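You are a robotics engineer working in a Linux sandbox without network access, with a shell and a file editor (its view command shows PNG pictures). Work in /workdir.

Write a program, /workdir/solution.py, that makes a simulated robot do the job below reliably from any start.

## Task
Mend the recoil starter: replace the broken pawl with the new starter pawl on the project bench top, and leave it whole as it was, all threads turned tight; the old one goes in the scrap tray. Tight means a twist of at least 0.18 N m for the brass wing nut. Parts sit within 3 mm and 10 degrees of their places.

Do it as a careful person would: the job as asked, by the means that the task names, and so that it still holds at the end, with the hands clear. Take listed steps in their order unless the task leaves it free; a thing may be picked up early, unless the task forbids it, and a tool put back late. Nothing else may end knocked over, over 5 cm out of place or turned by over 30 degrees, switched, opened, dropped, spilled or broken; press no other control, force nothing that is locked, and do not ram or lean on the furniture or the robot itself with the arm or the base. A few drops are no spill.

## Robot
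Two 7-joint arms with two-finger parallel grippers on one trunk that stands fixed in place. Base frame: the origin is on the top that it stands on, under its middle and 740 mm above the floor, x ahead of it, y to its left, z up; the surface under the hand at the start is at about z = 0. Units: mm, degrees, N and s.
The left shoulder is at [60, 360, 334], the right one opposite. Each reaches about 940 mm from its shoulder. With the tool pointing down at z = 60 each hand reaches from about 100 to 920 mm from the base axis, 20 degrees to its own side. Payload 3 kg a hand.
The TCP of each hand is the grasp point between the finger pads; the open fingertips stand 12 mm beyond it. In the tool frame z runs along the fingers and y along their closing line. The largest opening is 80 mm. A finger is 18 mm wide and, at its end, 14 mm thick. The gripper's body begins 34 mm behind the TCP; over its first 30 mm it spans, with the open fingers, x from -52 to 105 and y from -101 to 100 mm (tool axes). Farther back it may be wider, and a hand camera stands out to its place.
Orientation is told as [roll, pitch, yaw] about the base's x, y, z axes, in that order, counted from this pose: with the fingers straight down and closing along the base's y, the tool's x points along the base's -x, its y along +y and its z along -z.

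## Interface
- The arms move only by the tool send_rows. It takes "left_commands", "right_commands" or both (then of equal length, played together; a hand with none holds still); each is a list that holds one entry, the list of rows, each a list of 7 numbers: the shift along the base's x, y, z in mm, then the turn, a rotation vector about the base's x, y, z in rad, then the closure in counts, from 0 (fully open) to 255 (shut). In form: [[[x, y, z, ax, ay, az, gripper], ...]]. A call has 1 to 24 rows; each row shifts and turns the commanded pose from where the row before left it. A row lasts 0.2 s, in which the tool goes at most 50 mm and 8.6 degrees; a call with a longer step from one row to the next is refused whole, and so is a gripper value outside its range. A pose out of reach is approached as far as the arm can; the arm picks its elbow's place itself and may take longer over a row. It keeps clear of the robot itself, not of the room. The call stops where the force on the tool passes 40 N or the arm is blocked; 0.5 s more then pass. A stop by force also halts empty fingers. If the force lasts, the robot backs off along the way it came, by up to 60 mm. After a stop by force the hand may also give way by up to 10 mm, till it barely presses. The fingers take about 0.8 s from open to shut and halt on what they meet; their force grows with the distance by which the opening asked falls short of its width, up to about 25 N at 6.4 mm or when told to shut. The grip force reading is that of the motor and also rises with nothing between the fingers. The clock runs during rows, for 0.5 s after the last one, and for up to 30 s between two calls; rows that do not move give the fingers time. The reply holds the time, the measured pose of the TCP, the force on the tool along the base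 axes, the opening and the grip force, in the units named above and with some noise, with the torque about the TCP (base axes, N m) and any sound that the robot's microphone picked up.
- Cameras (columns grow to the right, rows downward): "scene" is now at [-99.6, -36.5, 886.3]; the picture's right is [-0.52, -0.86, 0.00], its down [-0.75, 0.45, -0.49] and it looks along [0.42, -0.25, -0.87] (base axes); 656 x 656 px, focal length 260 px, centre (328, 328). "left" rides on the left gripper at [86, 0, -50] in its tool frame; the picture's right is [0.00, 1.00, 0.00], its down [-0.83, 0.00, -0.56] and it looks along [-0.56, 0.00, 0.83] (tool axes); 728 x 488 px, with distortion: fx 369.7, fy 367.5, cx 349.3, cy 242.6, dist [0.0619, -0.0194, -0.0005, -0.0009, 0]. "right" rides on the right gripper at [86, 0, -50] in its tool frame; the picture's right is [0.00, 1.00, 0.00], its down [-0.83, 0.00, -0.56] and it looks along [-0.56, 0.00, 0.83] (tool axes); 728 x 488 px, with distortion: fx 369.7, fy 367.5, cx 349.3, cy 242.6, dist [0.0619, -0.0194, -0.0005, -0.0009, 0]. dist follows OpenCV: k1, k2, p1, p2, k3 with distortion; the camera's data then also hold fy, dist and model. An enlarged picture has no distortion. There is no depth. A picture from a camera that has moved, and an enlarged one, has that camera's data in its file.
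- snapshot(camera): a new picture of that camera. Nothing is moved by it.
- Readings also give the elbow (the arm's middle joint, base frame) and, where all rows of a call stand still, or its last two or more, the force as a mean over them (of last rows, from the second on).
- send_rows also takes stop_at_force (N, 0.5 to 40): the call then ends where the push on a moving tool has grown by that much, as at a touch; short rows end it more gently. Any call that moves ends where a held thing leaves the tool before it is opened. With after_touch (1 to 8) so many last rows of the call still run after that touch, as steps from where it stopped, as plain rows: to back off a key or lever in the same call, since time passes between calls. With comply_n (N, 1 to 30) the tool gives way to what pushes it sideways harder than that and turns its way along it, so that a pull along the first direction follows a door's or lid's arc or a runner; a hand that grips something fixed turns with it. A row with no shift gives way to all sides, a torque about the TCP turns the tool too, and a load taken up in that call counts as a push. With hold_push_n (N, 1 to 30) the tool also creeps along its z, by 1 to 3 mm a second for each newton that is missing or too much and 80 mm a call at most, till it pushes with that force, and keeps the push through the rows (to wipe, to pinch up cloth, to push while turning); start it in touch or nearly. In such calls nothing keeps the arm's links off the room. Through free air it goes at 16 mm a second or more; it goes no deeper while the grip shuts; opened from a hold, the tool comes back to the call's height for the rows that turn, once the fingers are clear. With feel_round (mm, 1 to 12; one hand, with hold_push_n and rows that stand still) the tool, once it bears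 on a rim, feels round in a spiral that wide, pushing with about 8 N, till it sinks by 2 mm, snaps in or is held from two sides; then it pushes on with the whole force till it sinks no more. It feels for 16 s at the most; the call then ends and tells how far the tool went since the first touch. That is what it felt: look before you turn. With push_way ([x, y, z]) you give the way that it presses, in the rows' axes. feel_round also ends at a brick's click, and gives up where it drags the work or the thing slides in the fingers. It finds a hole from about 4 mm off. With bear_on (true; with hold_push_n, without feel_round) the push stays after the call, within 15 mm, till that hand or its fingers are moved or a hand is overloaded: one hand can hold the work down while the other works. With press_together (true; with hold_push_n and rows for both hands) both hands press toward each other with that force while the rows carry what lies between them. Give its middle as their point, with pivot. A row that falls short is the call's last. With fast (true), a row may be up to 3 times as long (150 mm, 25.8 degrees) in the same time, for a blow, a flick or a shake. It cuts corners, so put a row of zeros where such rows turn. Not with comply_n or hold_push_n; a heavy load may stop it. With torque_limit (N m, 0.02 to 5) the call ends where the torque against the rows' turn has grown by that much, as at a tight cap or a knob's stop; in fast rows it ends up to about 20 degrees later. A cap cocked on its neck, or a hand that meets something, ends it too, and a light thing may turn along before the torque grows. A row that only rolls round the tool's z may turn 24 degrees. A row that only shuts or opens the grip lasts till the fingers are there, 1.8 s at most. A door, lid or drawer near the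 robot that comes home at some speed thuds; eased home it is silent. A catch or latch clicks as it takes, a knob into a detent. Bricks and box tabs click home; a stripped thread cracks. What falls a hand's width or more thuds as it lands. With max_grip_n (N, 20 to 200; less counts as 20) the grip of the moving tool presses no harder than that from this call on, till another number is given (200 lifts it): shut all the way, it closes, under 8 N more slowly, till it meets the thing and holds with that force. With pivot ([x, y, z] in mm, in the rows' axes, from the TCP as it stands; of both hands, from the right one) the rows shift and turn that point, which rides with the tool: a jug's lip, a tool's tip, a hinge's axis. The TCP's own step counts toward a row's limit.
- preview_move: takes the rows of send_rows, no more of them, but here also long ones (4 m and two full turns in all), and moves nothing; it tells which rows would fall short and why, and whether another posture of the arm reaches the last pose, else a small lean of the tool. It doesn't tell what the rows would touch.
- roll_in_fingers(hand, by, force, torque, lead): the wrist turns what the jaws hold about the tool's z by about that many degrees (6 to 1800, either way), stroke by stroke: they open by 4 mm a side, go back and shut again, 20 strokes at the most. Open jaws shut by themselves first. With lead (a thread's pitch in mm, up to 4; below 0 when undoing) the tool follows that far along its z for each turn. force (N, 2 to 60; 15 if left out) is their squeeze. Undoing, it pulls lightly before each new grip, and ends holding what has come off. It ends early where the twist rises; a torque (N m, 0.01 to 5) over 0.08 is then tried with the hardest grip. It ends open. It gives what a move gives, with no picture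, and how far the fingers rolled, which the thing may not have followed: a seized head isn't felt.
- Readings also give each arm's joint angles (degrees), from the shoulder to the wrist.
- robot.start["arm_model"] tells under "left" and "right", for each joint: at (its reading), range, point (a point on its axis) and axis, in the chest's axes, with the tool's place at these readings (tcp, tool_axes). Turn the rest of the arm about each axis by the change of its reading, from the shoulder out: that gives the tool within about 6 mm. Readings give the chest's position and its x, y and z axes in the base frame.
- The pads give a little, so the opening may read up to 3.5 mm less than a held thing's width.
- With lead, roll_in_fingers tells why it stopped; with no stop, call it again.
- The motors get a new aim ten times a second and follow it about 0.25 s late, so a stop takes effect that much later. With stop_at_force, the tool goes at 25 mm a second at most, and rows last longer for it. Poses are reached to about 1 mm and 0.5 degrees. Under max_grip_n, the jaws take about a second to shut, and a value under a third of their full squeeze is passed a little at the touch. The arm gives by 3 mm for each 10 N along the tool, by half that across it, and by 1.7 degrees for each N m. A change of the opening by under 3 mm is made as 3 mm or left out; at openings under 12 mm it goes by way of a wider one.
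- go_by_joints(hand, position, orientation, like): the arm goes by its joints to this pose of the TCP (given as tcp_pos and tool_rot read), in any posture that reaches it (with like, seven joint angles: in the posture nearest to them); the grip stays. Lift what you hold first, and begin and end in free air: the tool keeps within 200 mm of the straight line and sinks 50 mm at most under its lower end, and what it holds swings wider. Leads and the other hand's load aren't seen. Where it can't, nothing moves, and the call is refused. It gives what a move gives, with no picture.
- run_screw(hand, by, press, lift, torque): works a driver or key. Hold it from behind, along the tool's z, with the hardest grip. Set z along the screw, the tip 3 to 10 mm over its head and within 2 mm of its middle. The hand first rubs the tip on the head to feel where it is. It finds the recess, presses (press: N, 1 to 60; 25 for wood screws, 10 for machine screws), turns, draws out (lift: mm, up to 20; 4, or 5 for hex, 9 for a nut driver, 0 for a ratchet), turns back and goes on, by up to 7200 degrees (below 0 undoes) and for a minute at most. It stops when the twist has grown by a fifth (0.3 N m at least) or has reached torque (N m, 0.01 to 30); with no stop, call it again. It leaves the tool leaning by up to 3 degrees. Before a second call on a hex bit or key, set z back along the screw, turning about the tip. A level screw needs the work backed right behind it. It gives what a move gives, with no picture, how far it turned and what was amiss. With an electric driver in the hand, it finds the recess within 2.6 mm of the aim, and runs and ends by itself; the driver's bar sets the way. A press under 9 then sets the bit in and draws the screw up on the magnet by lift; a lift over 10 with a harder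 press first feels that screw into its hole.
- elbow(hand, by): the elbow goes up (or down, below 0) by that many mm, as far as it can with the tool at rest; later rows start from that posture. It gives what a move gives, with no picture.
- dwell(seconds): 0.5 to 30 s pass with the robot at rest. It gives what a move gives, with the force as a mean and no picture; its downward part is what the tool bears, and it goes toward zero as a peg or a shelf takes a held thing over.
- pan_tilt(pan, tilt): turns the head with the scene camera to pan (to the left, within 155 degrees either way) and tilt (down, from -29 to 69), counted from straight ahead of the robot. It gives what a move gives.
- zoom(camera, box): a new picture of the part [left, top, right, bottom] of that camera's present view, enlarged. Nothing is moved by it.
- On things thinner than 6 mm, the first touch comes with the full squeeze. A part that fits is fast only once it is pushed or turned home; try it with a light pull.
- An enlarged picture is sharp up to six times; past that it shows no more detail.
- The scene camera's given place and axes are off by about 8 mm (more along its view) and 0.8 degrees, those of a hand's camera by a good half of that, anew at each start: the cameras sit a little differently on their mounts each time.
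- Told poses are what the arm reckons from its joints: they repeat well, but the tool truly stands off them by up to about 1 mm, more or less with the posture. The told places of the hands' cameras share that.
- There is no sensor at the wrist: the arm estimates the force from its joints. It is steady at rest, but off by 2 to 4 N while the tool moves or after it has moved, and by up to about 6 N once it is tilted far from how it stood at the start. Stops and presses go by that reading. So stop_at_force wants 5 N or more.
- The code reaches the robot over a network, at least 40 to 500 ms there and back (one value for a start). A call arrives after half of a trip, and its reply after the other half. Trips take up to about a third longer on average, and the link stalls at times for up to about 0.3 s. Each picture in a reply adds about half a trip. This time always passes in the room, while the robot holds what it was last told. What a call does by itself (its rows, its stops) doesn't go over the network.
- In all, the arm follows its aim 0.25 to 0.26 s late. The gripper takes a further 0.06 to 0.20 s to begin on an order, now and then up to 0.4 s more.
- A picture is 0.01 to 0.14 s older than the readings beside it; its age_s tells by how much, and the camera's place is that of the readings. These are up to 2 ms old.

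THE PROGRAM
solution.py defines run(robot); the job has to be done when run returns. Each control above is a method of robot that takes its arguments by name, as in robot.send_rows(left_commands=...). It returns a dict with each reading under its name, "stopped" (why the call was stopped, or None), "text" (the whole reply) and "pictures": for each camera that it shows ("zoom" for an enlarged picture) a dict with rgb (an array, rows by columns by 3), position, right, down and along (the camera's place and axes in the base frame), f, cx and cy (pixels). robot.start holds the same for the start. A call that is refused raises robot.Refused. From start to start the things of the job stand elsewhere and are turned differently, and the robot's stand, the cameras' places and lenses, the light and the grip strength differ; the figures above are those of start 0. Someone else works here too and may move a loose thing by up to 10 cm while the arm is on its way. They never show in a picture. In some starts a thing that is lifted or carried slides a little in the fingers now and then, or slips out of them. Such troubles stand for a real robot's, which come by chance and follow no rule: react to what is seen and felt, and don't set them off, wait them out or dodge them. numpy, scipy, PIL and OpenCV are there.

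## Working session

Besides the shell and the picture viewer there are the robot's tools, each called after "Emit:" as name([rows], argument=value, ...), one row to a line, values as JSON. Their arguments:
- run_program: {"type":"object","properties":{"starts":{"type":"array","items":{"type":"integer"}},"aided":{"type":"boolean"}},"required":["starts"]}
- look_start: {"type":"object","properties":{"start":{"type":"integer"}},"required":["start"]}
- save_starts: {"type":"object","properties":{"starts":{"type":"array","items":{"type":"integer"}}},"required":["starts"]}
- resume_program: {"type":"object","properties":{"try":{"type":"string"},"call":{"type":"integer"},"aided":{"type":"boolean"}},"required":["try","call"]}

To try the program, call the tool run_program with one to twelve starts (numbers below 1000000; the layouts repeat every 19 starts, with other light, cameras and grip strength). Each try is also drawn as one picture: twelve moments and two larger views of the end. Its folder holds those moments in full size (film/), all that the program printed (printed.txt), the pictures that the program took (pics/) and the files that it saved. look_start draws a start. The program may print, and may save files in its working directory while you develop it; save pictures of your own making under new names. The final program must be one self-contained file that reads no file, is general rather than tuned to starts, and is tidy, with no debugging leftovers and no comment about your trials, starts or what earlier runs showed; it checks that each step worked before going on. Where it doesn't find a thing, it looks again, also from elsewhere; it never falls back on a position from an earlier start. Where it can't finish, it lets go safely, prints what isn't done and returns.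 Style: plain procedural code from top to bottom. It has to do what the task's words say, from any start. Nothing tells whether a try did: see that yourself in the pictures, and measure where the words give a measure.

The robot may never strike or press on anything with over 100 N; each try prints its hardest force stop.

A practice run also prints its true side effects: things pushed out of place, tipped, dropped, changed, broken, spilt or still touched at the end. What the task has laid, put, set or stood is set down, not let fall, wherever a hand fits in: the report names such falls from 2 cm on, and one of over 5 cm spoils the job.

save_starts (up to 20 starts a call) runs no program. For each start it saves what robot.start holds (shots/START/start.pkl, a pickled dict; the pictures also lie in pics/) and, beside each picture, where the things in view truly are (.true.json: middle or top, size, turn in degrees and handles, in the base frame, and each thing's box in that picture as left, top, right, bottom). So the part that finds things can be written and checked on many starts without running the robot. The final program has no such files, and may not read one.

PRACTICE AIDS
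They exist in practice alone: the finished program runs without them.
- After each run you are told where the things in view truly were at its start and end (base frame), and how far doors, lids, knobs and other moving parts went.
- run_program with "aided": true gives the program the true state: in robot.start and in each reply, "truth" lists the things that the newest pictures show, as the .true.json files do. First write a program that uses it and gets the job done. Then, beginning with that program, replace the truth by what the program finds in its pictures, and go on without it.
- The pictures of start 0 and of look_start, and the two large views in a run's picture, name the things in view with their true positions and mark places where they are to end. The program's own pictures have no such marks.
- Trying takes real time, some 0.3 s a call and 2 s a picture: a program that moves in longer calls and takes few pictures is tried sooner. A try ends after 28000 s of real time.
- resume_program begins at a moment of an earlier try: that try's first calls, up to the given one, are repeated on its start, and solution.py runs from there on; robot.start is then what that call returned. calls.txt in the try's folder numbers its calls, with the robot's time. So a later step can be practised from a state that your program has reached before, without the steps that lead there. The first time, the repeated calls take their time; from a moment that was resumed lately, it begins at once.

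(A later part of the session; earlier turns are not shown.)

```bash
cd /workdir && ls && wc -l src/*.py && cat src/00_head.py src/10_geom.py src/20_parts.py
```

```text
__pycache__
dev
pics
runs
shots
solution.py
src
start0
    7 src/00_head.py
  132 src/10_geom.py
   64 src/20_parts.py
  129 src/30_vision.py
   87 src/32_search.py
   52 src/35_camera.py
  154 src/40_motion.py
  267 src/50_find.py
  307 src/60_handle.py
  131 src/70_nut.py
  119 src/80_job.py
 1449 total
from itertools import chain

import cv2
import numpy as np
from scipy.spatial.transform import Rotation


# ---------------------------------------------------------------- poses

def pose_at(x, y, z, yaw=0.0, tilt=(0.0, 0.0, 0.0)):
    """4x4 pose: turned by yaw about z, after the rotation vector tilt (degrees)."""
    a = np.radians(yaw)
    pose = np.eye(4)
    pose[:2, :2] = [[np.cos(a), -np.sin(a)], [np.sin(a), np.cos(a)]]
    if any(tilt):
        pose[:3, :3] = pose[:3, :3] @ Rotation.from_rotvec(tilt, degrees=True).as_matrix()
    pose[:3, 3] = x, y, z
    return pose


def carry_points(pose, points):
    return np.asarray(points, float) @ pose[:3, :3].T + pose[:3, 3]


def yaw_of(pose):
    return np.degrees(np.arctan2(pose[1, 0], pose[0, 0]))


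def tilt_of(pose):
    return np.degrees(np.arccos(np.clip(pose[2, 2], -1, 1)))


def raised(pose, by):
    return pose_at(0, 0, by) @ pose


def nearest_angle(angle, near, period=360.0):
    return (angle - near + period / 2) % period - period / 2 + near


# ---------------------------------------------------------------- shapes
# A shape is a list of pieces. A piece has points along its edges with their
# directions, and, if it is a convex solid, the planes that bound it.

def line(corners, spacing=0.8, closed=False):
    corners = np.asarray(corners, float)
    ends = np.roll(corners, -1, 0) if closed else corners[1:]
    points, ways = [], []
    for a, b in zip(corners, ends):
        length = np.linalg.norm(b - a)
        count = max(1, round(length / spacing))
        points.append(a + np.outer((np.arange(count) + 0.5) / count, b - a))
        ways.append(np.tile((b - a) / length, (count, 1)))
    return {"points": np.vstack(points), "ways": np.vstack(ways)}


def ring(radius, z, spacing=0.8):
    a = np.linspace(0, 2 * np.pi, max(12, round(2 * np.pi * radius / spacing)), endpoint=False)
    return {"points": np.c_[radius * np.cos(a), radius * np.sin(a), z + 0 * a],
            "ways": np.c_[-np.sin(a), np.cos(a), 0 * a]}


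def joined(pieces):
    return {key: np.vstack([piece[key] for piece in pieces]) for key in ("points", "ways")}


def walls(outline, low, high):
    """Bounding planes of a prism on a convex, anticlockwise outline."""
    outline = np.asarray(outline, float)
    side = np.roll(outline, -1, 0) - outline
    normal = np.c_[side[:, 1], -side[:, 0]] / np.linalg.norm(side, axis=1)[:, None]
    planes = np.c_[normal, np.zeros(len(normal)), -(normal * outline).sum(1)]
    return np.vstack([planes, [0, 0, 1, -high], [0, 0, -1, low]])


def prism(outline, low, high, spacing=0.8, uprights=None):
    edges = [line([(x, y, z) for x, y in outline], spacing, True) for z in (low, high)]
    edges += [line([(x, y, low), (x, y, high)], spacing) for x, y in uprights or outline]
    return dict(joined(edges), planes=walls(outline, low, high))


def box(x0, x1, y0, y1, low, high, spacing=0.8):
    return prism([(x0, y0), (x1, y0), (x1, y1), (x0, y1)], low, high, spacing)


def cylinder(radius, low, high, spacing=0.8):
    a = np.linspace(0, 2 * np.pi, 32, endpoint=False)
    return dict(joined([ring(radius, low, spacing), ring(radius, high, spacing)]),
                planes=walls(radius * np.c_[np.cos(a), np.sin(a)], low, high),
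                barrel=(radius, low, high, spacing), frame=np.eye(4))


def screen(piece):
    """A solid that only hides what is behind it."""
    return {"points": np.zeros((0, 3)), "ways": np.zeros((0, 3)), "planes": piece["planes"]}


def placed(shape, pose):
    out = []
    for piece in shape:
        piece = dict(piece, points=carry_points(pose, piece["points"]), ways=piece["ways"] @ pose[:3, :3].T)
        if "planes" in piece:
            piece["planes"] = piece["planes"] @ np.linalg.inv(pose)
        if "frame" in piece:
            piece["frame"] = pose @ piece["frame"]
        out.append(piece)
    return out


def edges_seen(shape, eye, screens=()):
    """Edge points of a shape, with their directions, that neither it nor the screens hide from the eye."""
    edges = []
    for piece in shape:
        own = [piece]
        if "barrel" in piece:
            radius, low, high, spacing = piece["barrel"]
            x, y, _ = carry_points(np.linalg.inv(piece["frame"]), eye)
            spread = np.arccos(min(1.0, radius / max(np.hypot(x, y), 1e-6)))
            for a in np.arctan2(y, x) + np.array([spread, -spread]):
                ends = [(radius * np.cos(a), radius * np.sin(a), z) for z in (low, high)]
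                own.append(line(carry_points(piece["frame"], ends), spacing))
        own = joined(own)
        free = np.ones(len(own["points"]), bool)
        for other in shape:
            if "planes" in piece and "planes" in other and other is not piece:
                free &= (own["points"] @ other["planes"][:, :3].T + other["planes"][:, 3]).max(1) > 0.05
        edges.append({key: own[key][free] for key in own})
    edges = joined(edges)
    points, ways = edges["points"], edges["ways"]
    for piece in [*shape, *screens]:
        if "planes" in piece and len(points):
            normals = piece["planes"][:, :3].T
            start = points @ normals + piece["planes"][:, 3] + 0.12
            slope = (eye - points) @ normals
            crossing = -start / np.where(abs(slope) < 1e-9, 1e-9, slope)
            enter = np.where(slope < 0, crossing, 0).max(1)
            leave = np.where(slope >= 0, crossing, 1).min(1)
            points, ways = points[enter >= leave], ways[enter >= leave]
    return points, ways
# ---------------------------------------------------------------- the things, in mm
# The starter's origin is on the bench under its stud, with x toward the pull handle.
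# A part's origin is in the middle of its underside; a pawl's y runs from its eye to its tip.

REEL_Z, PLATE_Z, NUT_Z, THREAD_Z, PITCH = 49.0, 62.0, 74.0, 81.5, 1.25
SEATS = [pose_at(31, 0, REEL_Z), pose_at(-31, 0, REEL_Z, 180)]

EYE = placed([cylinder(5.5, 0, 11), ring(2.9, 10.2)], pose_at(0, -10, 0))
PAWL = EYE + [prism([(4.5, -6.8), (5.3, -2), (5.3, 9.5), (-5.3, 15.5), (-5.3, -2), (-4.5, -6.8)], 0, 11,
                    uprights=[(5.3, 9.5), (-5.3, 15.5)])]
STUMP = EYE + [prism([(4.5, -6.8), (5.3, -2), (5.3, 7.5), (-0.8, 4), (-0.8, -6.8)], 0, 11, uprights=[(5.3, 7.5)]),
               prism([(-0.8, -6.8), (-0.8, 4), (-5.3, 6.5), (-5.3, -2), (-4.5, -6.8)], 0, 11,
                     uprights=[(-5.3, 6.5)])]
PLATE = [cylinder(28.8, 0, 11.3, 1.5), ring(28.8, 8.4, 1.5), ring(4.6, 11.8), ring(25.7, -0.2, 1.5)]
WING = placed([prism([(8, 1), (13, 3), (18.5, 9.5), (18.5, 17.5), (14.5, 18), (8, 9.5)], -1.8, 1.8)],
              pose_at(0, 0, 0, 0, (90, 0, 0)))
NUT = [cylinder(8.6, 0, 10.6), ring(4.65, 10.7)] + WING + placed(WING, pose_at(0, 0, 0, 180))

RIM = [ring(65.68, REEL_Z, 3), ring(72.45, 50, 3), ring(75.56, 49.62, 3)]
BOARD = [(-92.5, -87.6), (136.6, -87.6), (136.6, 87.6), (-92.5, 87.6)]
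HOUSING = RIM + [line([(x, y, 19.1) for x, y in BOARD], 4, True), screen(prism(BOARD, 0, 19)),
                 screen(cylinder(75, 20, 48.5)), screen(box(75, 127, -9, 9, 28, 48)),
                 screen(box(104, 128, -41, 41, 24, 51))]
for lug in (-57.8, 57.7), (57.8, 57.7), (57.8, -57.7):
    HOUSING += placed([ring(10.1, 21.5, 1.5)], pose_at(*lug, 0))
LABEL = [line([(81.4, -77.1, 20), (131, -77.1, 20), (131, -62.8, 20), (81.4, -62.8, 20)], 2.5, True)]
SPINDLE = [cylinder(12.95, REEL_Z, 60.5, 1.5), cylinder(7, 61, 70), cylinder(3.9, 70, 85.5), ring(2.95, 88.1)]
PIN_AND_RIBS = (placed([cylinder(2.5, 0, 9)], pose_at(0, -10, 0))
                + [box(x, x + 2.9, -3, 10.7, 0, 3.9, 1.5) for x in (-9.2, 6.3)])
TRAY_EDGES = [line([(x, y, z), (-x, y, z), (-x, -y, z), (x, -y, z)], 3, True)
              for x, y, z in ((70, 55, 30), (65, 50, 30), (70, 55, 0), (65, 50, 4))]
TRAY = TRAY_EDGES[:2]
TRAY_WALLS = [screen(box(*wall, 0, 30)) for wall in ((-70, 70, 50, 55), (-70, 70, -55, -50), (65, 70, -55, 55),
                                                     (-70, -65, -55, 55))]
PARTS_BOARD = [box(-55, 55, -50, 50, 0, 12, 2.5),
               line([(35, -31, 12.1), (-35, -31, 12.1), (-35, -45.5, 12.1), (35, -45.5, 12.1)], 2.5, True)]

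UPRIGHT = (0, 0, 0)
PAWL_RESTS = [UPRIGHT, (0, 90, 0), (0, -90, 0), (0, 180, 0)]
PLATE_RESTS = [UPRIGHT] + [(tilt, 0, 0) for tilt in (20, 40, 60, 90, 130, 155, 180)]
NUT_RESTS = [UPRIGHT, (90, 0, 0), (88, 17, -17), (88, -17, 17), (133, 0, 0), (180, 0, 0)]

# grasp: the hand's pose on the part; across: the part's width there; opening: the jaws' on the way to it;
# period: the turn after which it looks the same (0: any); lift: how far it rises to clear its pin or stud;
# rests: the ways in which it can lie, as rotation vectors.
PARTS = {
    "wing nut": dict(shape=NUT, size=20, grasp=pose_at(0, 0, 15.5), across=17.2, opening=48, period=180,
                     lift=16, rests=NUT_RESTS),
    "guide plate": dict(shape=PLATE, size=31, grasp=pose_at(0, 0, 15), across=57.5, opening=80, period=0,
                        lift=19, rests=PLATE_RESTS),
    "broken pawl": dict(shape=STUMP, size=17, grasp=pose_at(0, -4, 18.3), across=22.2, opening=36, period=360,
                        lift=13, rests=PAWL_RESTS),
    "new pawl": dict(shape=PAWL, size=17, grasp=pose_at(-2.1, 0, 15, 11.7), across=30.8, opening=44, period=360,
                     lift=13, rests=PAWL_RESTS),
    "sound pawl": dict(shape=PAWL),
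}


def points_of(name, pose):
    return carry_points(pose, joined(PARTS[name]["shape"])["points"])


def middle_of(name, pose):
    return points_of(name, pose).mean(0)
```

```bash
cd /workdir && cat src/30_vision.py src/32_search.py
```

```text
# ---------------------------------------------------------------- pictures

def make_view(picture, frame, screens=()):
    """A picture with its camera's pose in the base frame, and the solids that stand before the lens."""
    tone = np.log(picture["rgb"].astype(np.float32) + 30)
    view = {"rgb": picture["rgb"], "frame": frame, "screens": list(screens),
            "lens": (picture["f"], picture.get("fy", picture["f"]), picture["cx"], picture["cy"]),
            "dist": picture.get("dist", np.zeros(5)), "tone": cv2.GaussianBlur(tone, (0, 0), 0.8)}
    view["field"], view["floor"] = edge_field(cv2.GaussianBlur(tone, (0, 0), 1.2))
    return view


def edge_field(tone, valid=None):
    """Edge direction per pixel as a doubled angle, of length near 1 on an edge and near 0 elsewhere."""
    gx = cv2.Sobel(tone, cv2.CV_32F, 1, 0, scale=0.125)
    gy = cv2.Sobel(tone, cv2.CV_32F, 0, 1, scale=0.125)
    xx, yy, xy = (gx * gx).sum(2), (gy * gy).sum(2), (gx * gy).sum(2)
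    valid = np.ones(xx.shape, bool) if valid is None else valid
    floor = np.clip(3 * np.sqrt(np.median((xx + yy)[valid])), 0.015, 0.06)
    return np.dstack([xx - yy, 2 * xy]) * (valid / (xx + yy + floor ** 2)).astype(np.float32)[..., None], floor


def to_pixels(view, points):
    """Pixels of points that are given in the camera's frame; far outside for what the lens can't see."""
    x, y = (points[:, :2] / np.maximum(points[:, 2:], 1e-3)).T
    k1, k2, p1, p2, k3 = view["dist"]
    r2 = np.minimum(x * x + y * y, 2.5)
    gain = 1 + r2 * (k1 + r2 * (k2 + r2 * k3))
    x, y = np.clip(x, -3, 3), np.clip(y, -3, 3)
    fx, fy, cx, cy = view["lens"]
    return np.c_[cx + fx * (x * gain + 2 * p1 * x * y + p2 * (r2 + 2 * x * x)),
                 cy + fy * (y * gain + 2 * p2 * x * y + p1 * (r2 + 2 * y * y))]


def sample(image, pixels):
    pixels = pixels.astype(np.float32)
    return cv2.remap(image, pixels[..., 0], pixels[..., 1], cv2.INTER_LINEAR, borderMode=cv2.BORDER_REPLICATE)


def in_picture(view, pixels, margin=3):
    """Which pixels lie in the picture, and not on a place that has been struck out."""
    height, width = view["rgb"].shape[:2]
    inside = ((pixels >= margin) & (pixels < [width - margin, height - margin])).all(-1)
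    if "struck" in view:
        columns, rows = np.moveaxis(np.where(inside[..., None], pixels, 0).astype(int), -1, 0)
        inside &= view["struck"][rows, columns] == 0
    return inside


def outline_in(view, shape, pose):
    """Visible edge points of a shape at a pose in the camera's frame, their pixels and normals,
    and the share of the shape's outline that the picture holds."""
    back = np.linalg.inv(pose)
    whole = len(edges_seen(shape, back[:3, 3])[0]) if view["screens"] else 0
    points, ways = edges_seen(shape, back[:3, 3], placed(view["screens"], back))
    pixels = to_pixels(view, carry_points(pose, points))
    along = to_pixels(view, carry_points(pose, points + 0.1 * ways)) - pixels
    normals = np.c_[-along[:, 1], along[:, 0]] / (np.linalg.norm(along, axis=1)[:, None] + 1e-9)
    inside = in_picture(view, pixels)
    return points[inside], pixels[inside], normals[inside], inside.sum() / max(whole, len(points), 1)


def agreement(view, shape, pose):
    """How well the picture's edges bear out a shape at a pose in the base frame: 0 not at all, 1 wholly.
    Edges of every direction have to be there, so that a mere pair of lines passes for nothing."""
    _, pixels, normals, share = outline_in(view, shape, np.linalg.inv(view["frame"]) @ pose)
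    if len(pixels) < 10:
        return 0.0
    doubled = np.c_[normals[:, 0] ** 2 - normals[:, 1] ** 2, 2 * normals[:, 0] * normals[:, 1]]
    slack = 0.15 * view["lens"][0] / np.linalg.norm(view["frame"][:3, 3] - pose[:3, 3])
    across = pixels[:, None] + normals[:, None] * np.array([-slack, 0, slack])[:, None]
    support = (sample(view["field"], across) * doubled[:, None]).sum(2).max(1)
    by_direction = 1 + doubled @ ring(1, 0)["points"][:, :2].T
    weakest = (support @ by_direction / by_direction.sum(0)).min()
    return float(min(support.mean(), weakest + 0.08) * min(1, share / 0.6))


def nearest_edges(view, pixels, normals, reach):
    """For each pixel, the distance along its normal to the likeliest edge within reach, and a weight."""
    steps = np.arange(-reach - 1, reach + 1.01, 0.5)
    across = pixels[:, None] + normals[:, None] * steps[:, None]
    beside = 1.2 * np.c_[normals[:, 1], -normals[:, 0]][:, None]
    profile = sum(sample(view["tone"], across + k * beside) for k in (-1, 0, 1)) / 3
    slope = np.linalg.norm(profile[:, 2:] - profile[:, :-2], axis=2)
    before, middle, after, steps = slope[:, :-2], slope[:, 1:-1], slope[:, 2:], steps[2:-2]
    strength = middle / (middle + 2 * view["floor"]) * ((middle >= before) & (middle > after))
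    best = (strength * np.exp(-(steps / reach) ** 2)).argmax(1)
    before, middle, after, strength = (a[np.arange(len(best)), best] for a in (before, middle, after, strength))
    fine = np.clip(0.25 * (before - after) / np.minimum(before - 2 * middle + after, -1e-9), -0.25, 0.25)
    return steps[best] + fine, np.where(middle > 0.7 * view["floor"], strength, 0)


def fit_edges(terms, guess, spread, reaches, start=None):
    """Fit numbers so that shapes lie on the edges in pictures.

    terms(numbers) lists (view, shape, pose in that camera's frame); spread is how far
    each number may plausibly lie from its guess; reaches are the search widths in mm."""
    guess, spread = np.array(guess, float), np.array(spread, float)
    numbers = np.array(guess if start is None else start, float)
    for reach in reaches:
        marks = []
        for view, shape, pose in terms(numbers):
            points, pixels, normals, _ = outline_in(view, shape, pose)
            if len(points) < 5:
                marks.append(None)
                continue
            per_mm = view["lens"][0] / np.median(carry_points(pose, points)[:, 2])
            width = max(2.0, np.round(reach * per_mm))
            offset, weight = nearest_edges(view, pixels, normals, width)
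            marks.append((points, pixels + offset[:, None] * normals, normals, weight, width, per_mm))
        if not any(marks):
            break

        def misses(values):
            return np.concatenate([((to_pixels(view, carry_points(pose, mark[0])) - mark[1]) * mark[2]).sum(1)
                                   for (view, _, pose), mark in zip(terms(values), marks) if mark])

        weight, width, per_mm = (np.concatenate([np.broadcast_to(mark[k], len(mark[0])) for mark in marks if mark])
                                 for k in (3, 4, 5))
        miss = misses(numbers)
        slopes = np.stack([misses(numbers + step) - miss for step in np.eye(len(guess)) * 1e-3], 1) * 1e3
        change = np.zeros(len(guess))
        for _ in range(6):
            trust = weight / (1 + ((miss + slopes @ change) / (0.35 * width)) ** 2) ** 2
            trust /= (0.5 + 0.4 * per_mm) ** 2
            change = np.linalg.solve(slopes.T @ (trust[:, None] * slopes) + np.diag(spread ** -2.0),
                                     -slopes.T @ (trust * miss) - (numbers - guess) / spread ** 2)
        numbers += change
    return numbers
def shifted(pose, numbers):
    """A pose shifted and turned by up to six numbers: x, y, z, yaw and two tilts, in the base frame's axes."""
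    x, y, z, yaw, roll, pitch = np.pad(numbers, (0, 6 - len(numbers)))
    moved = pose_at(0, 0, 0, yaw, (roll, pitch, 0)) @ pose
    moved[:3, 3] = pose[:3, 3] + (x, y, z)
    return moved


def refine(views, shape, pose, spread=(5, 5, 0.5, 8), reaches=(2.5, 1.5, 1.0, 0.6, 0.6)):
    """How well a shape fits the views near a given pose, and the pose at which it fits best."""
    backs = [np.linalg.inv(view["frame"]) for view in views]

    def terms(numbers):
        return [(view, shape, back @ shifted(pose, numbers)) for view, back in zip(views, backs)]

    pose = shifted(pose, fit_edges(terms, np.zeros(len(spread)), spread, reaches))
    return np.mean([agreement(view, shape, pose) for view in views]), pose


def ranked(matches):
    return sorted(matches, key=lambda match: -match[0])


def candidates(view, shape, pose, radius, turn):
    """Slide a shape over the level it lies on, by up to radius and turned by up to turn either way.
    Returns the best match of each patch as (score, pose), the best first."""
    eye, back, middle = view["frame"][:3, 3], np.linalg.inv(view["frame"]), pose[:3, 3]
    points = carry_points(pose, joined(shape)["points"])
    level, size = np.median(points[:, 2]), np.hypot(*(points - middle)[:, :2].T).max()
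    grain = max(1.0, size / 70)
    patches = int(np.ceil(radius / max(0.15 * (eye[2] - level), 15)))
    side, pad = int(2 * radius / patches / grain) + 1, int((1.1 * size + 15) / grain)
    cells = (np.arange(patches * side + 2 * pad) - pad - patches * side // 2) * grain
    xs, ys = np.meshgrid(middle[0] + cells, middle[1] + cells)
    pixels = to_pixels(view, carry_points(back, np.c_[xs.ravel(), ys.ravel(), np.full(xs.size, level)]))
    pixels = pixels.reshape(*xs.shape, 2)
    valid = in_picture(view, pixels)
    if not valid.any():
        return []
    blur = max(0.3, 0.4 * grain * view["lens"][0] / np.linalg.norm(eye - middle))
    tone = sample(cv2.GaussianBlur(view["tone"], (0, 0), blur), pixels)
    field, _ = edge_field(cv2.GaussianBlur(tone, (0, 0), 0.7), valid)
    steps = int(np.radians(turn) * size / (2 * grain) + 0.5)
    found = []
    for row, column in np.ndindex(patches, patches):
        shift = cells[np.array([column, row]) * side + pad + side // 2]
        patch = field[row * side:(row + 1) * side + 2 * pad, column * side:(column + 1) * side + 2 * pad]
        if np.linalg.norm(shift) > radius + side * grain / 2 or not patch[pad:-pad, pad:-pad].any():
            continue
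        best = (0.0, pose)
        for yaw in np.arange(-steps, steps + 1) * turn / max(steps, 1):
            trial = shifted(pose, [*shift, 0, yaw])
            points, ways = edges_seen(shape, carry_points(np.linalg.inv(trial), eye))
            rays = [carry_points(trial, ends) - eye for ends in (points, points + 0.1 * ways)]
            here, next_ = ((eye + ray * (level - eye[2]) / ray[:, 2:] - trial[:3, 3])[:, :2] for ray in rays)
            across = 2 * np.arctan2(*(next_ - here).T[::-1]) + np.pi
            cell = np.clip(np.round(here / grain).astype(int) + pad, 0, 2 * pad)
            stencil = np.zeros((2 * pad + 1, 2 * pad + 1, 2), np.float32)
            np.add.at(stencil, (cell[:, 1], cell[:, 0]), np.c_[np.cos(across), np.sin(across)] / len(cell))
            _, score, _, peak = cv2.minMaxLoc(cv2.matchTemplate(patch, stencil, cv2.TM_CCORR))
            if score > best[0]:
                best = (score, shifted(trial, (np.array(peak) - side // 2) * grain))
        found.append(best)
    return ranked(found)


def best_of(matches, otherwise):
    return max(matches, key=lambda match: match[0], default=(0.0, otherwise))


def locate(view, shape, pose, radius, turn, spread=(5, 5, 0.5, 8)):
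    """The agreement and the pose of a shape's best match within a radius and a turn of a pose."""
    trials = candidates(view, shape, pose, radius, turn)[:3]
    return best_of([refine([view], shape, trial, spread) for _, trial in trials], pose)


def along_sight(view, pose, height):
    """A pose slid along the line of sight to another height."""
    ray = pose[:3, 3] - view["frame"][:3, 3]
    return shifted(pose, ray * (height - pose[2, 3]) / ray[2])


def locate_in_depth(view, shape, pose, radius, turn):
    """Like locate, for a thing on the bench and a camera whose height is only roughly known."""
    trials = [trial for height in range(-18, 19, 3)
              for trial in candidates(view, shape, along_sight(view, pose, height), radius, turn)[:1]]
    return best_of([refine([view], shape, trial, (5, 5, 3, 5)) for _, trial in ranked(trials)[:4]], pose)
```

```bash
cd /workdir && cat src/35_camera.py src/40_motion.py src/50_find.py
```

```text
MOUNT = pose_at(-86, 0, 50, 90, (145.77, 0, 0))


def fingers_at(width):
    finger = [box(-9.5, 9.5, width / 2 - 0.3, width / 2 + 15, -12.5, 12, 50),
              box(-12, 12, width / 2 + 4, width / 2 + 60, 2, 60, 50)]
    return finger + placed(finger, pose_at(0, 0, 0, 180))


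def look(job, hand, at=None, half=0.0):
    """A view from a hand's camera; with a point, enlarged to that many mm either side of it."""
    mount = job["mount"][hand]
    frame = hand_pose(job, hand) @ mount
    if at is None:
        picture = job["robot"].snapshot(camera=hand)["pictures"][hand]
    else:
        lens = job["lens"][hand]
        point = carry_points(np.linalg.inv(frame), [at])
        size = np.array(lens["rgb"].shape[1::-1])
        reach = size / 2 * np.clip(half * lens["lens"][0] / max(point[0, 2], 1) / (size[1] / 2), 1 / 6, 1)
        middle = np.clip(to_pixels(lens, point)[0], reach, size - reach)
        corners = [int(round(v)) for v in (*(middle - reach), *(middle + reach))]
        picture = job["robot"].zoom(camera=hand, box=corners)["pictures"]["zoom"]
    view = make_view(picture, frame, placed(fingers_at(job["now"][hand + "_width"]), np.linalg.inv(mount)))
    view["hand"] = hand_pose(job, hand)
    return view


def calibrate(views, shape, pose):
    """Fit the camera's place on the hand and a thing's place on the bench to views from several sides.
    Returns the poorest agreement among the views, the camera's mount and the thing's pose."""
    rows, places = [], []
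    for view in views:
        view["frame"] = view["hand"] @ MOUNT
        score, seen = locate_in_depth(view, shape, pose, 26, 2)
        rows.append(score ** 4 * np.c_[np.eye(3)[:, :2], -view["frame"][:3, :3]])
        places.append(score ** 4 * seen[:3, 3])
    x, y, *offset = np.linalg.lstsq(np.vstack(rows), np.concatenate(places), rcond=None)[0]
    pose = pose_at(x, y, 0, yaw_of(pose))

    def mount(n):
        return MOUNT @ pose_at(*n[:3], 0, n[3:6])

    def terms(n):
        return [(view, shape, np.linalg.inv(view["hand"] @ mount(n)) @ shifted(pose, [n[6], n[7], 0, n[8]]))
                for view in views]

    numbers = fit_edges(terms, [0] * 9, [6, 6, 6, 0.5, 0.5, 0.5, 10, 10, 5], (2, 1.5, 1.5, 1, 1, 0.6, 0.6),
                        offset + [0] * 6)
    pose = shifted(pose, [numbers[6], numbers[7], 0, numbers[8]])
    score = min(agreement(dict(view, frame=view["hand"] @ mount(numbers)), shape, pose) for view in views)
    return score, mount(numbers), pose
# ---------------------------------------------------------------- moving the hands
# A hand's pose is that of its TCP, with z up and the camera behind (at -x) while the fingers point down.

MIDDLE_YAW = {"left": -100.0, "right": 10.0}
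STILL = [0.0] * 6
LEFT_BASE, RIGHT_BASE = np.array([60.0, 360.0]), np.array([60.0, -360.0])
CROSSING = np.array([290.0, -200.0])  # the right hand changes sides here, well short of the leaflet


class Unfinished(Exception):
    """The job can't go on."""


class OutOfReach(Unfinished):
    """One hand can't get at a part."""


def hand_pose(job, hand):
    now = job["now"]
    pose = pose_at(*now[hand + "_tcp_pos"])
    pose[:3, :3] = Rotation.from_euler("xyz", now[hand + "_tool_rot"], degrees=True).as_matrix()
    return pose


def hand_yaw(job, hand):
    return nearest_angle(yaw_of(hand_pose(job, hand)), MIDDLE_YAW[hand])


def between(hand, start, goal, shares):
    """Poses on the straight line between two, the wrist turning the way that stays within its range."""
    ends = []
    for pose in start, goal:
        yaw = nearest_angle(yaw_of(pose), MIDDLE_YAW[hand])
        lean = Rotation.from_matrix((pose_at(0, 0, 0, -yaw) @ pose)[:3, :3]).as_rotvec(degrees=True)
        ends.append(np.array([*pose[:3, 3], yaw, *lean]))
    steps = [ends[0] + share * (ends[1] - ends[0]) for share in shares]
    return [pose_at(*step[:4], step[4:]) for step in steps], np.linalg.norm((ends[1] - ends[0])[3:])


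def send(job, hand, rows, width=None, **options):
    """Play rows of shift and turn with the jaws at an opening; returns why the robot stopped, if it did."""
    if width is not None:
        job["width"][hand] = width
    closure = float(np.clip(255 * (1 - job["width"][hand] / 80), 0, 255))
    rows = [[*map(float, row), closure] for row in rows]
    for first in range(0, len(rows), 24):
        job["now"] = job["robot"].send_rows(**{hand + "_commands": [rows[first:first + 24]]}, **options)
        if job["now"]["stopped"]:
            break
    return job["now"]["stopped"]


def rows_along(path):
    return [[*(b - a)[:3, 3], *Rotation.from_matrix(b[:3, :3] @ a[:3, :3].T).as_rotvec()]
            for a, b in zip(path, path[1:])]


def move(job, hand, *poses, width=None, step=30.0, **options):
    """Go through poses on straight lines and come to rest; returns why the robot stopped, if it did."""
    rows = []
    for start, goal in zip((hand_pose(job, hand), *poses), poses):
        _, turn = between(hand, start, goal, [])
        count = int(max(np.linalg.norm((goal - start)[:3, 3]) / step, turn / 8)) + 1
        rows += rows_along(between(hand, start, goal, np.linspace(0, 1, count + 1))[0])
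    return send(job, hand, rows + [STILL], width, **options)


def way_to(job, hand, goal):
    """Poses that lead up, over the things and down to a goal. A part is carried no higher than it must be."""
    stations, path = [hand_pose(job, hand), goal], []
    if hand == "right" and (stations[0][1, 3] > CROSSING[1]) != (goal[1, 3] > CROSSING[1]):
        halfway = between(hand, *stations, [0.5])[0][0]
        stations.insert(1, shifted(halfway, CROSSING - halfway[:2, 3]))
    for start, end in zip(stations, stations[1:]):
        _, turn = between(hand, start, end, [])
        count = int(max(np.hypot(*(end - start)[:2, 3]) / 28, turn / 60)) + 2
        path += between(hand, start, end, np.linspace(0, 1, count))[0]
    heights = np.interp([np.hypot(*(pose - job["starter"])[:2, 3]) for pose in path], [80, 130, 170, 210],
                        [122, 88, 88, 55] if job["held"][hand] else [122, 122, 110, 90])
    return [raised(pose, max(0, height - pose[2, 3])) for pose, height in zip(path, heights)] + [goal]


def in_reach(job, hand, goal):
    path = [hand_pose(job, hand), *way_to(job, hand, goal)]
    path = [*path[:-2:len(path) // 20 + 1], *path[-2:]]
    rows = [[*map(float, row), 0.0] for row in rows_along(path)]
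    return "fall short" not in job["robot"].preview_move(**{hand + "_commands": [rows]})["text"]


def travel(job, hand, goal, width=None):
    """Go to a pose by way of free air; False if the hand lost what it held on the way."""
    for _ in range(3):
        stopped = move(job, hand, *way_to(job, hand, goal), width=width)
        if job["held"][hand] and not holding(job, hand):
            return False
        if not stopped and np.linalg.norm((hand_pose(job, hand) - goal)[:3, 3]) < 10:
            return True
        move(job, hand, raised(hand_pose(job, hand), 30))
        set_elbow(job, hand)
    raise Unfinished(f"the {hand} arm's way is barred")


def settle(job, hand, goal, within=0.3):
    """Bring the hand exactly over a pose. Small steps stick in the joints, so each try comes down from above."""
    for _ in range(5):
        here = hand_pose(job, hand)
        turn = Rotation.from_matrix(here[:3, :3] @ goal[:3, :3].T).magnitude()
        if np.hypot(*(here - goal)[:2, 3]) < within and abs((here - goal)[2, 3]) < 1.5 and turn < 0.012:
            return
        move(job, hand, raised(goal, 6), goal, step=3)


def lower(job, hand, height):
    """Go gently down to a height, or till something bears; returns how far above it the hand ended."""
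    for _ in range(3):
        gap = hand_pose(job, hand)[2, 3] - height
        count = int(gap / 1.3) + 1
        if gap < 1.2 or not send(job, hand, [[0, 0, -gap / count, 0, 0, 0]] * count, stop_at_force=6):
            break
        if job["held"][hand] and not holding(job, hand):
            break
    return hand_pose(job, hand)[2, 3] - height


def grip(job, hand, width):
    send(job, hand, [STILL], width)
    return job["now"][hand + "_width"]


def holding(job, hand):
    """Whether the jaws are shut on a part: the stud, which they may meet when one slips out, is thinner than any."""
    return job["width"][hand] == 0 and job["now"][hand + "_width"] > 8.5


def go_by_joints(job, hand, position, orientation, like):
    """Go to a pose in the posture nearest to given joint angles; False if the robot finds no way there."""
    try:
        job["now"] = job["robot"].go_by_joints(hand=hand, position=position, orientation=orientation, like=like)
    except job["robot"].Refused:
        return False
    return not job["now"]["stopped"]


def elbow_strayed(job):
    """By how many degrees the left elbow has swung out toward the post, beyond what the wrist's turn asks for."""
    return job["now"]["left_joint angles"][2] + 12 + 0.18 * hand_yaw(job, "left")


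def set_elbow(job, hand):
    """In free air, swing the left elbow back to its place."""
    now = job["now"]
    if hand == "left" and abs(elbow_strayed(job)) > 5:
        like = now["left_joint angles"] - elbow_strayed(job) * np.array([-1, 0, 1, 0, -0.8, 0, 0.5])
        go_by_joints(job, hand, now["left_tcp_pos"], now["left_tool_rot"], like.tolist())
# ---------------------------------------------------------------- finding things

SURE, CERTAIN = 0.55, 0.7
LOOSELY = (3, 3, 2, 8, 6, 6), (2.5, 1.5, 1.5, 1, 0.6, 0.6)
LOOKOUTS = {"left": [(320, -130, 250, -70), (300, -220, 250, -10), (240, -60, 220, -60), (330, -100, 220, -150),
                     (250, 20, 220, -190)],
            "right": [(420, -400, 220, -20), (380, -300, 220, -30), (450, -520, 220, 20), (290, -230, 220, 80)]}


def starter_shape(job, without=None):
    """The starter with the parts that are on it now."""
    shape = HOUSING + SPINDLE + [piece for seat in SEATS for piece in placed(PIN_AND_RIBS, seat)]
    for name, pose in job["on"].items():
        if name != without:
            shape = shape + placed(PARTS[name]["shape"], pose)
    return shape


def behind(view, shape, pose):
    """The view with a shape at a pose counted among what hides other things."""
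    return dict(view, screens=view["screens"] + placed(shape, np.linalg.inv(view["frame"]) @ pose))


def look_past_load(job, hand):
    view = look(job, hand)
    if job["held"][hand]:
        name, held = job["held"][hand]
        view = behind(view, PARTS[name]["shape"], view["hand"] @ held)
    return view


def look_closely(job, hand, name, pose, margin):
    view = look(job, hand, middle_of(name, pose), PARTS[name]["size"] + margin)
    return behind(view, starter_shape(job), job["starter"])


def views_from_above(job, hand):
    """Go from lookout to lookout; yields each view, and the place on the bench in its middle."""
    for lookout in LOOKOUTS[hand]:
        here = hand_pose(job, hand)
        move(job, hand, raised(here, max(0, 200 - here[2, 3])))
        travel(job, hand, pose_at(*lookout))
        view = look_past_load(job, hand)
        yield view, pose_at(*carry_points(view["hand"], [100, 0, 0])[:2], 0)


def survey_starter(job):
    for view, ahead in views_from_above(job, "left"):
        _, pose = locate(view, RIM, ahead, 240, 0, (8, 8, 4))
        _, pose = locate_in_depth(view, RIM, pose, 12, 0)
        score, pose = locate(view, HOUSING, pose, 4, 180, (8, 8, 4, 5))
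        if score > SURE:
            job["starter"] = pose_at(*pose[:2, 3], 0, yaw_of(pose))
            return
    raise Unfinished("the starter can't be found")


def calibrate_on_starter(job):
    """Look at the starter from several sides, to learn its place and that of the left camera on its hand."""
    for _ in range(3):
        survey_starter(job)
        x, y = job["starter"][:2, 3]
        travel(job, "left", pose_at(x, y, 190, -60))
        set_elbow(job, "left")
        views = [look(job, "left")]
        for dx, dy, z, yaw in (-10, 45, 135, -5), (35, -20, 135, -60), (-15, 30, 135, -120), (0, 0, 130, -185):
            travel(job, "left", pose_at(x + dx, y + dy, z, yaw))
            views.append(look(job, "left"))
        shape = HOUSING + placed(PLATE[:1], job["on"]["guide plate"])
        score, mount, pose = calibrate(views, shape, job["starter"])
        if score > CERTAIN:
            job["mount"]["left"], job["starter"] = mount, pose
            return
    raise Unfinished("the starter can't be made out")


def see_starter(job):
    """Note where the starter stands now, from where the left hand is. Returns the view, or None
    if it had to be sought from elsewhere."""
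    view = look_past_load(job, "left")
    _, pose = locate(view, RIM, job["starter"], 14, 0)
    score, pose = locate(view, HOUSING, pose, 2, 8)
    if score < CERTAIN:
        survey_starter(job)
        return None
    _, job["starter"] = refine([view], starter_shape(job, "wing nut"), pose, (2, 2, 0.5, 2), (1, 0.6, 0.6))
    return view


def survey_tray(job):
    for view, ahead in views_from_above(job, "right"):
        _, pose = locate(view, TRAY, ahead, 180, 90, (8, 8, 4, 5))
        score, pose = locate_in_depth(view, TRAY, pose, 12, 3)
        if score > SURE:
            job["tray"] = pose_at(*pose[:2, 3], 0, yaw_of(pose))
            return
    raise Unfinished("the scrap tray can't be found")


def calibrate_on_tray(job):
    """Look at the tray from several sides, to learn its place and that of the right camera on its hand."""
    for _ in range(3):
        survey_tray(job)
        x, y = job["tray"][:2, 3]
        views = []
        for dx, dy, z, yaw in (0, 0, 170, 0), (-20, -20, 130, 70), (10, 20, 130, -70):
            travel(job, "right", pose_at(x + dx, y + dy, z, yaw))
            views.append(look(job, "right"))
        score, mount, pose = calibrate(views, TRAY, job["tray"])
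        if score > SURE:
            job["mount"]["right"], job["tray"] = mount, pose
            return
    raise Unfinished("the scrap tray can't be made out")


def lying(name, pose, rest, level):
    """A part's pose when it rests in a given way on a level, with its middle over that of another pose."""
    rested = pose_at(0, 0, 0, yaw_of(pose), rest)
    points = points_of(name, rested)
    return shifted(rested, [*(middle_of(name, pose) - points.mean(0))[:2], level - points[:, 2].min()])


def turns_of(name, rest):
    return PARTS[name]["period"] / 2 if rest in (UPRIGHT, (180, 0, 0)) else 180


def levels(job):
    """What a loose part may come to lie on: its height, and from and to what distance from the stud it is found."""
    top = [(NUT_Z, 0, 35), (THREAD_Z, 0, 8)] if "guide plate" in job["on"] else [(PLATE_Z, 0, 30)]
    return [(0, 70, np.inf), (12, 70, np.inf), (20, 70, 170), (REEL_Z, 0, 80)] + top


def other_things(job, name):
    """The shape, in the base frame, of all that has been found so far, but for one part."""
    things = [(starter_shape(job, name) + LABEL, job["starter"]), (PARTS_BOARD, job["board"]),
              (TRAY_EDGES + TRAY_WALLS, job["tray"])]
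    things += [(PARTS[other]["shape"], pose) for other, pose in job["at"].items() if other != name]
    return [piece for shape, pose in things if pose is not None for piece in placed(shape, pose)]


def without_others(job, view, name):
    """The view with the edges of the other things struck out, so that none of them passes for a part."""
    back = np.linalg.inv(view["frame"])
    points, pixels, _, _ = outline_in(view, other_things(job, name), back)
    struck = np.zeros(view["rgb"].shape[:2], np.uint8)
    for pixel, depth in zip(pixels.astype(int).tolist(), carry_points(back, points)[:, 2]):
        cv2.circle(struck, pixel, int(1.2 * view["lens"][0] / depth + 1), 1, -1)
    return dict(view, struck=struck)


def match_part(job, view, name, near, radius):
    """A part's best matches along the line of sight to a pose, on whatever and in whichever way it may lie."""
    shape, middle, trials = PARTS[name]["shape"], pose_at(*middle_of(name, near)), []
    for level, inner, outer in levels(job):
        for rest in PARTS[name]["rests"]:
            pose = lying(name, near, rest, level)
            pose = shifted(pose, (along_sight(view, middle, middle_of(name, pose)[2]) - middle)[:2, 3])
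            if inner - radius < np.hypot(*(middle_of(name, pose) - job["starter"][:3, 3])[:2]) < outer + radius:
                trials += candidates(view, shape, pose, radius, turns_of(name, rest))[:1]
    trials = [pose for _, pose in ranked(trials)]
    leaning = [refine([view], shape, pose, *LOOSELY) for pose in trials[:5]]
    return ranked([refine([view], shape, pose) for pose in trials[:10]]
                  + [(score - 0.06, pose) for score, pose in leaning] + [(0.0, near)])


def see_part(job, hand, name, least=SURE):
    """Look closely for a part where and as it is thought to lie, and note its pose; True if it is there."""
    part, near = PARTS[name], job["at"][name]
    score, pose = locate(look_closely(job, hand, name, near, 12), part["shape"], near, 12, min(30, part["period"] / 2))
    if score > least:
        job["at"][name] = pose
    return score > least


def hints_in(job, view, name, near, guess):
    """Yields places in a wide view where a part may lie: upright ones, a guess, then those of a fallen part."""
    shape, view = PARTS[name]["shape"], without_others(job, view, name)
    areas = [(near, 6, 170), (shifted(near, (job["starter"] - near)[:2, 3]), 55, 70)]
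    for rests in PARTS[name]["rests"][:1], PARTS[name]["rests"][1:]:
        hints = [hint for rest in rests for middle, level, radius in areas
                 for hint in candidates(view, shape, lying(name, middle, rest, level), radius, turns_of(name, rest))]
        hints = ranked(refine([view], shape, pose, *LOOSELY) for _, pose in ranked(hints)[:12 + 3 * len(rests)])
        yield from (pose for score, pose in hints[:3 * len(rests)] if score > 0.3)
        yield guess


def scan(job, hand, name, hints):
    """Enlarge one hinted place after another; returns the close view with the best match, and its matches."""
    best, seen, eye = (None, [(-1.0, None)]), [], {"frame": hand_pose(job, hand) @ job["mount"][hand]}
    for hint in hints:
        place = along_sight(eye, pose_at(*middle_of(name, hint)), 0)[:2, 3]
        if len(seen) < 9 and all(np.hypot(*(place - other)) > 10 for other in seen):
            seen.append(place)
            view = without_others(job, look_closely(job, hand, name, hint, 22), name)
            best = max(best, (view, match_part(job, view, name, hint, 14)), key=lambda sighting: sighting[1][0][0])
            if best[1][0][0] > CERTAIN:
                break
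    return best


def match_both(name, sightings):
    """A part's best match in two close views from different sides, given its matches in each."""
    shape, views, trials = PARTS[name]["shape"], [view for view, _ in sightings], []
    for (view, matches), other in zip(sightings, views[::-1]):
        for _, pose in matches[:3]:
            slid = [along_sight(view, pose, pose[2, 3] + rise) for rise in np.arange(-21, 22, 1.5)]
            trials.append(max(slid, key=lambda trial: agreement(other, shape, trial)))
    return best_of([refine(views, shape, trial, *LOOSELY) for trial in trials], None)


def views_round(job, hand, near):
    """Yields views from above with the place in their middle: from several sides of a pose, then farther afield."""
    for turn in 35, -85, 80:
        goal = pose_at(*near[:2, 3], 190, MIDDLE_YAW[hand] + turn) @ pose_at(-20, 0, 0)
        if in_reach(job, hand, goal):
            travel(job, hand, goal, 80)
            yield look(job, hand), near
    yield from views_from_above(job, hand)


def seek(job, hand, name):
    """Look for a loose part and note its pose. Unless it plainly stands upright, two views have to agree on it."""
    guess = job["at"][name]
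    sightings, best = [], (0.0, guess)
    for view, near in views_round(job, hand, guess):
        hints = chain([best[1]] if best[0] > SURE else [], hints_in(job, view, name, near, guess))
        sighting = scan(job, hand, name, hints)
        score, pose = sighting[1][0]
        joint = best_of([match_both(name, [earlier, sighting]) for earlier in sightings], pose)
        sightings.append(sighting)
        if (score > 0.78 and tilt_of(pose) < 3) or joint[0] > 0.62:
            job["at"][name] = joint[1] if joint[0] > 0.62 else pose
            return
        best = best_of([best, (score, pose)], guess)
    if best[0] < SURE:
        raise Unfinished(f"the {name} can't be found")
    job["at"][name] = best[1]


def survey_board(job):
    """Find the new pawl, and the parts board round it."""
    job["at"]["new pawl"] = pose_at(230, -100, 12)
    seek(job, "left", "new pawl")
    near = pose_at(*job["at"]["new pawl"][:2, 3], 0, yaw_of(job["at"]["new pawl"]))
    score, pose = locate(look(job, "left"), PARTS_BOARD, near, 70, 180)
    job["board"] = pose_at(*pose[:2, 3], 0, yaw_of(pose)) if score > SURE else near


def match_held(view, name, pose):
    """The agreement and the pose of a part that may have slid or swung in the fingers from a pose."""
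    shape, trials = PARTS[name]["shape"], [pose]
    for swing in 0, -12, 12:
        swung = view["hand"] @ pose_at(0, 0, -7, 0, (0, swing, 0)) @ pose_at(0, 0, 7) @ np.linalg.inv(view["hand"])
        trials += [trial for _, trial in candidates(view, shape, swung @ pose, 8, min(30, PARTS[name]["period"]))[:1]]
    return best_of([refine([view], shape, trial, *LOOSELY) for trial in trials], pose)


def see_held(job, hand):
    """Note how the part lies in the fingers; False if it can't be made out there."""
    name, held = job["held"][hand]
    if not holding(job, hand):
        return False
    pose = hand_pose(job, hand) @ held
    score, pose = match_held(look_closely(job, hand, name, pose, 6), name, pose)
    if score > SURE:
        job["held"][hand] = name, np.linalg.inv(hand_pose(job, hand)) @ pose
    return score > SURE
```

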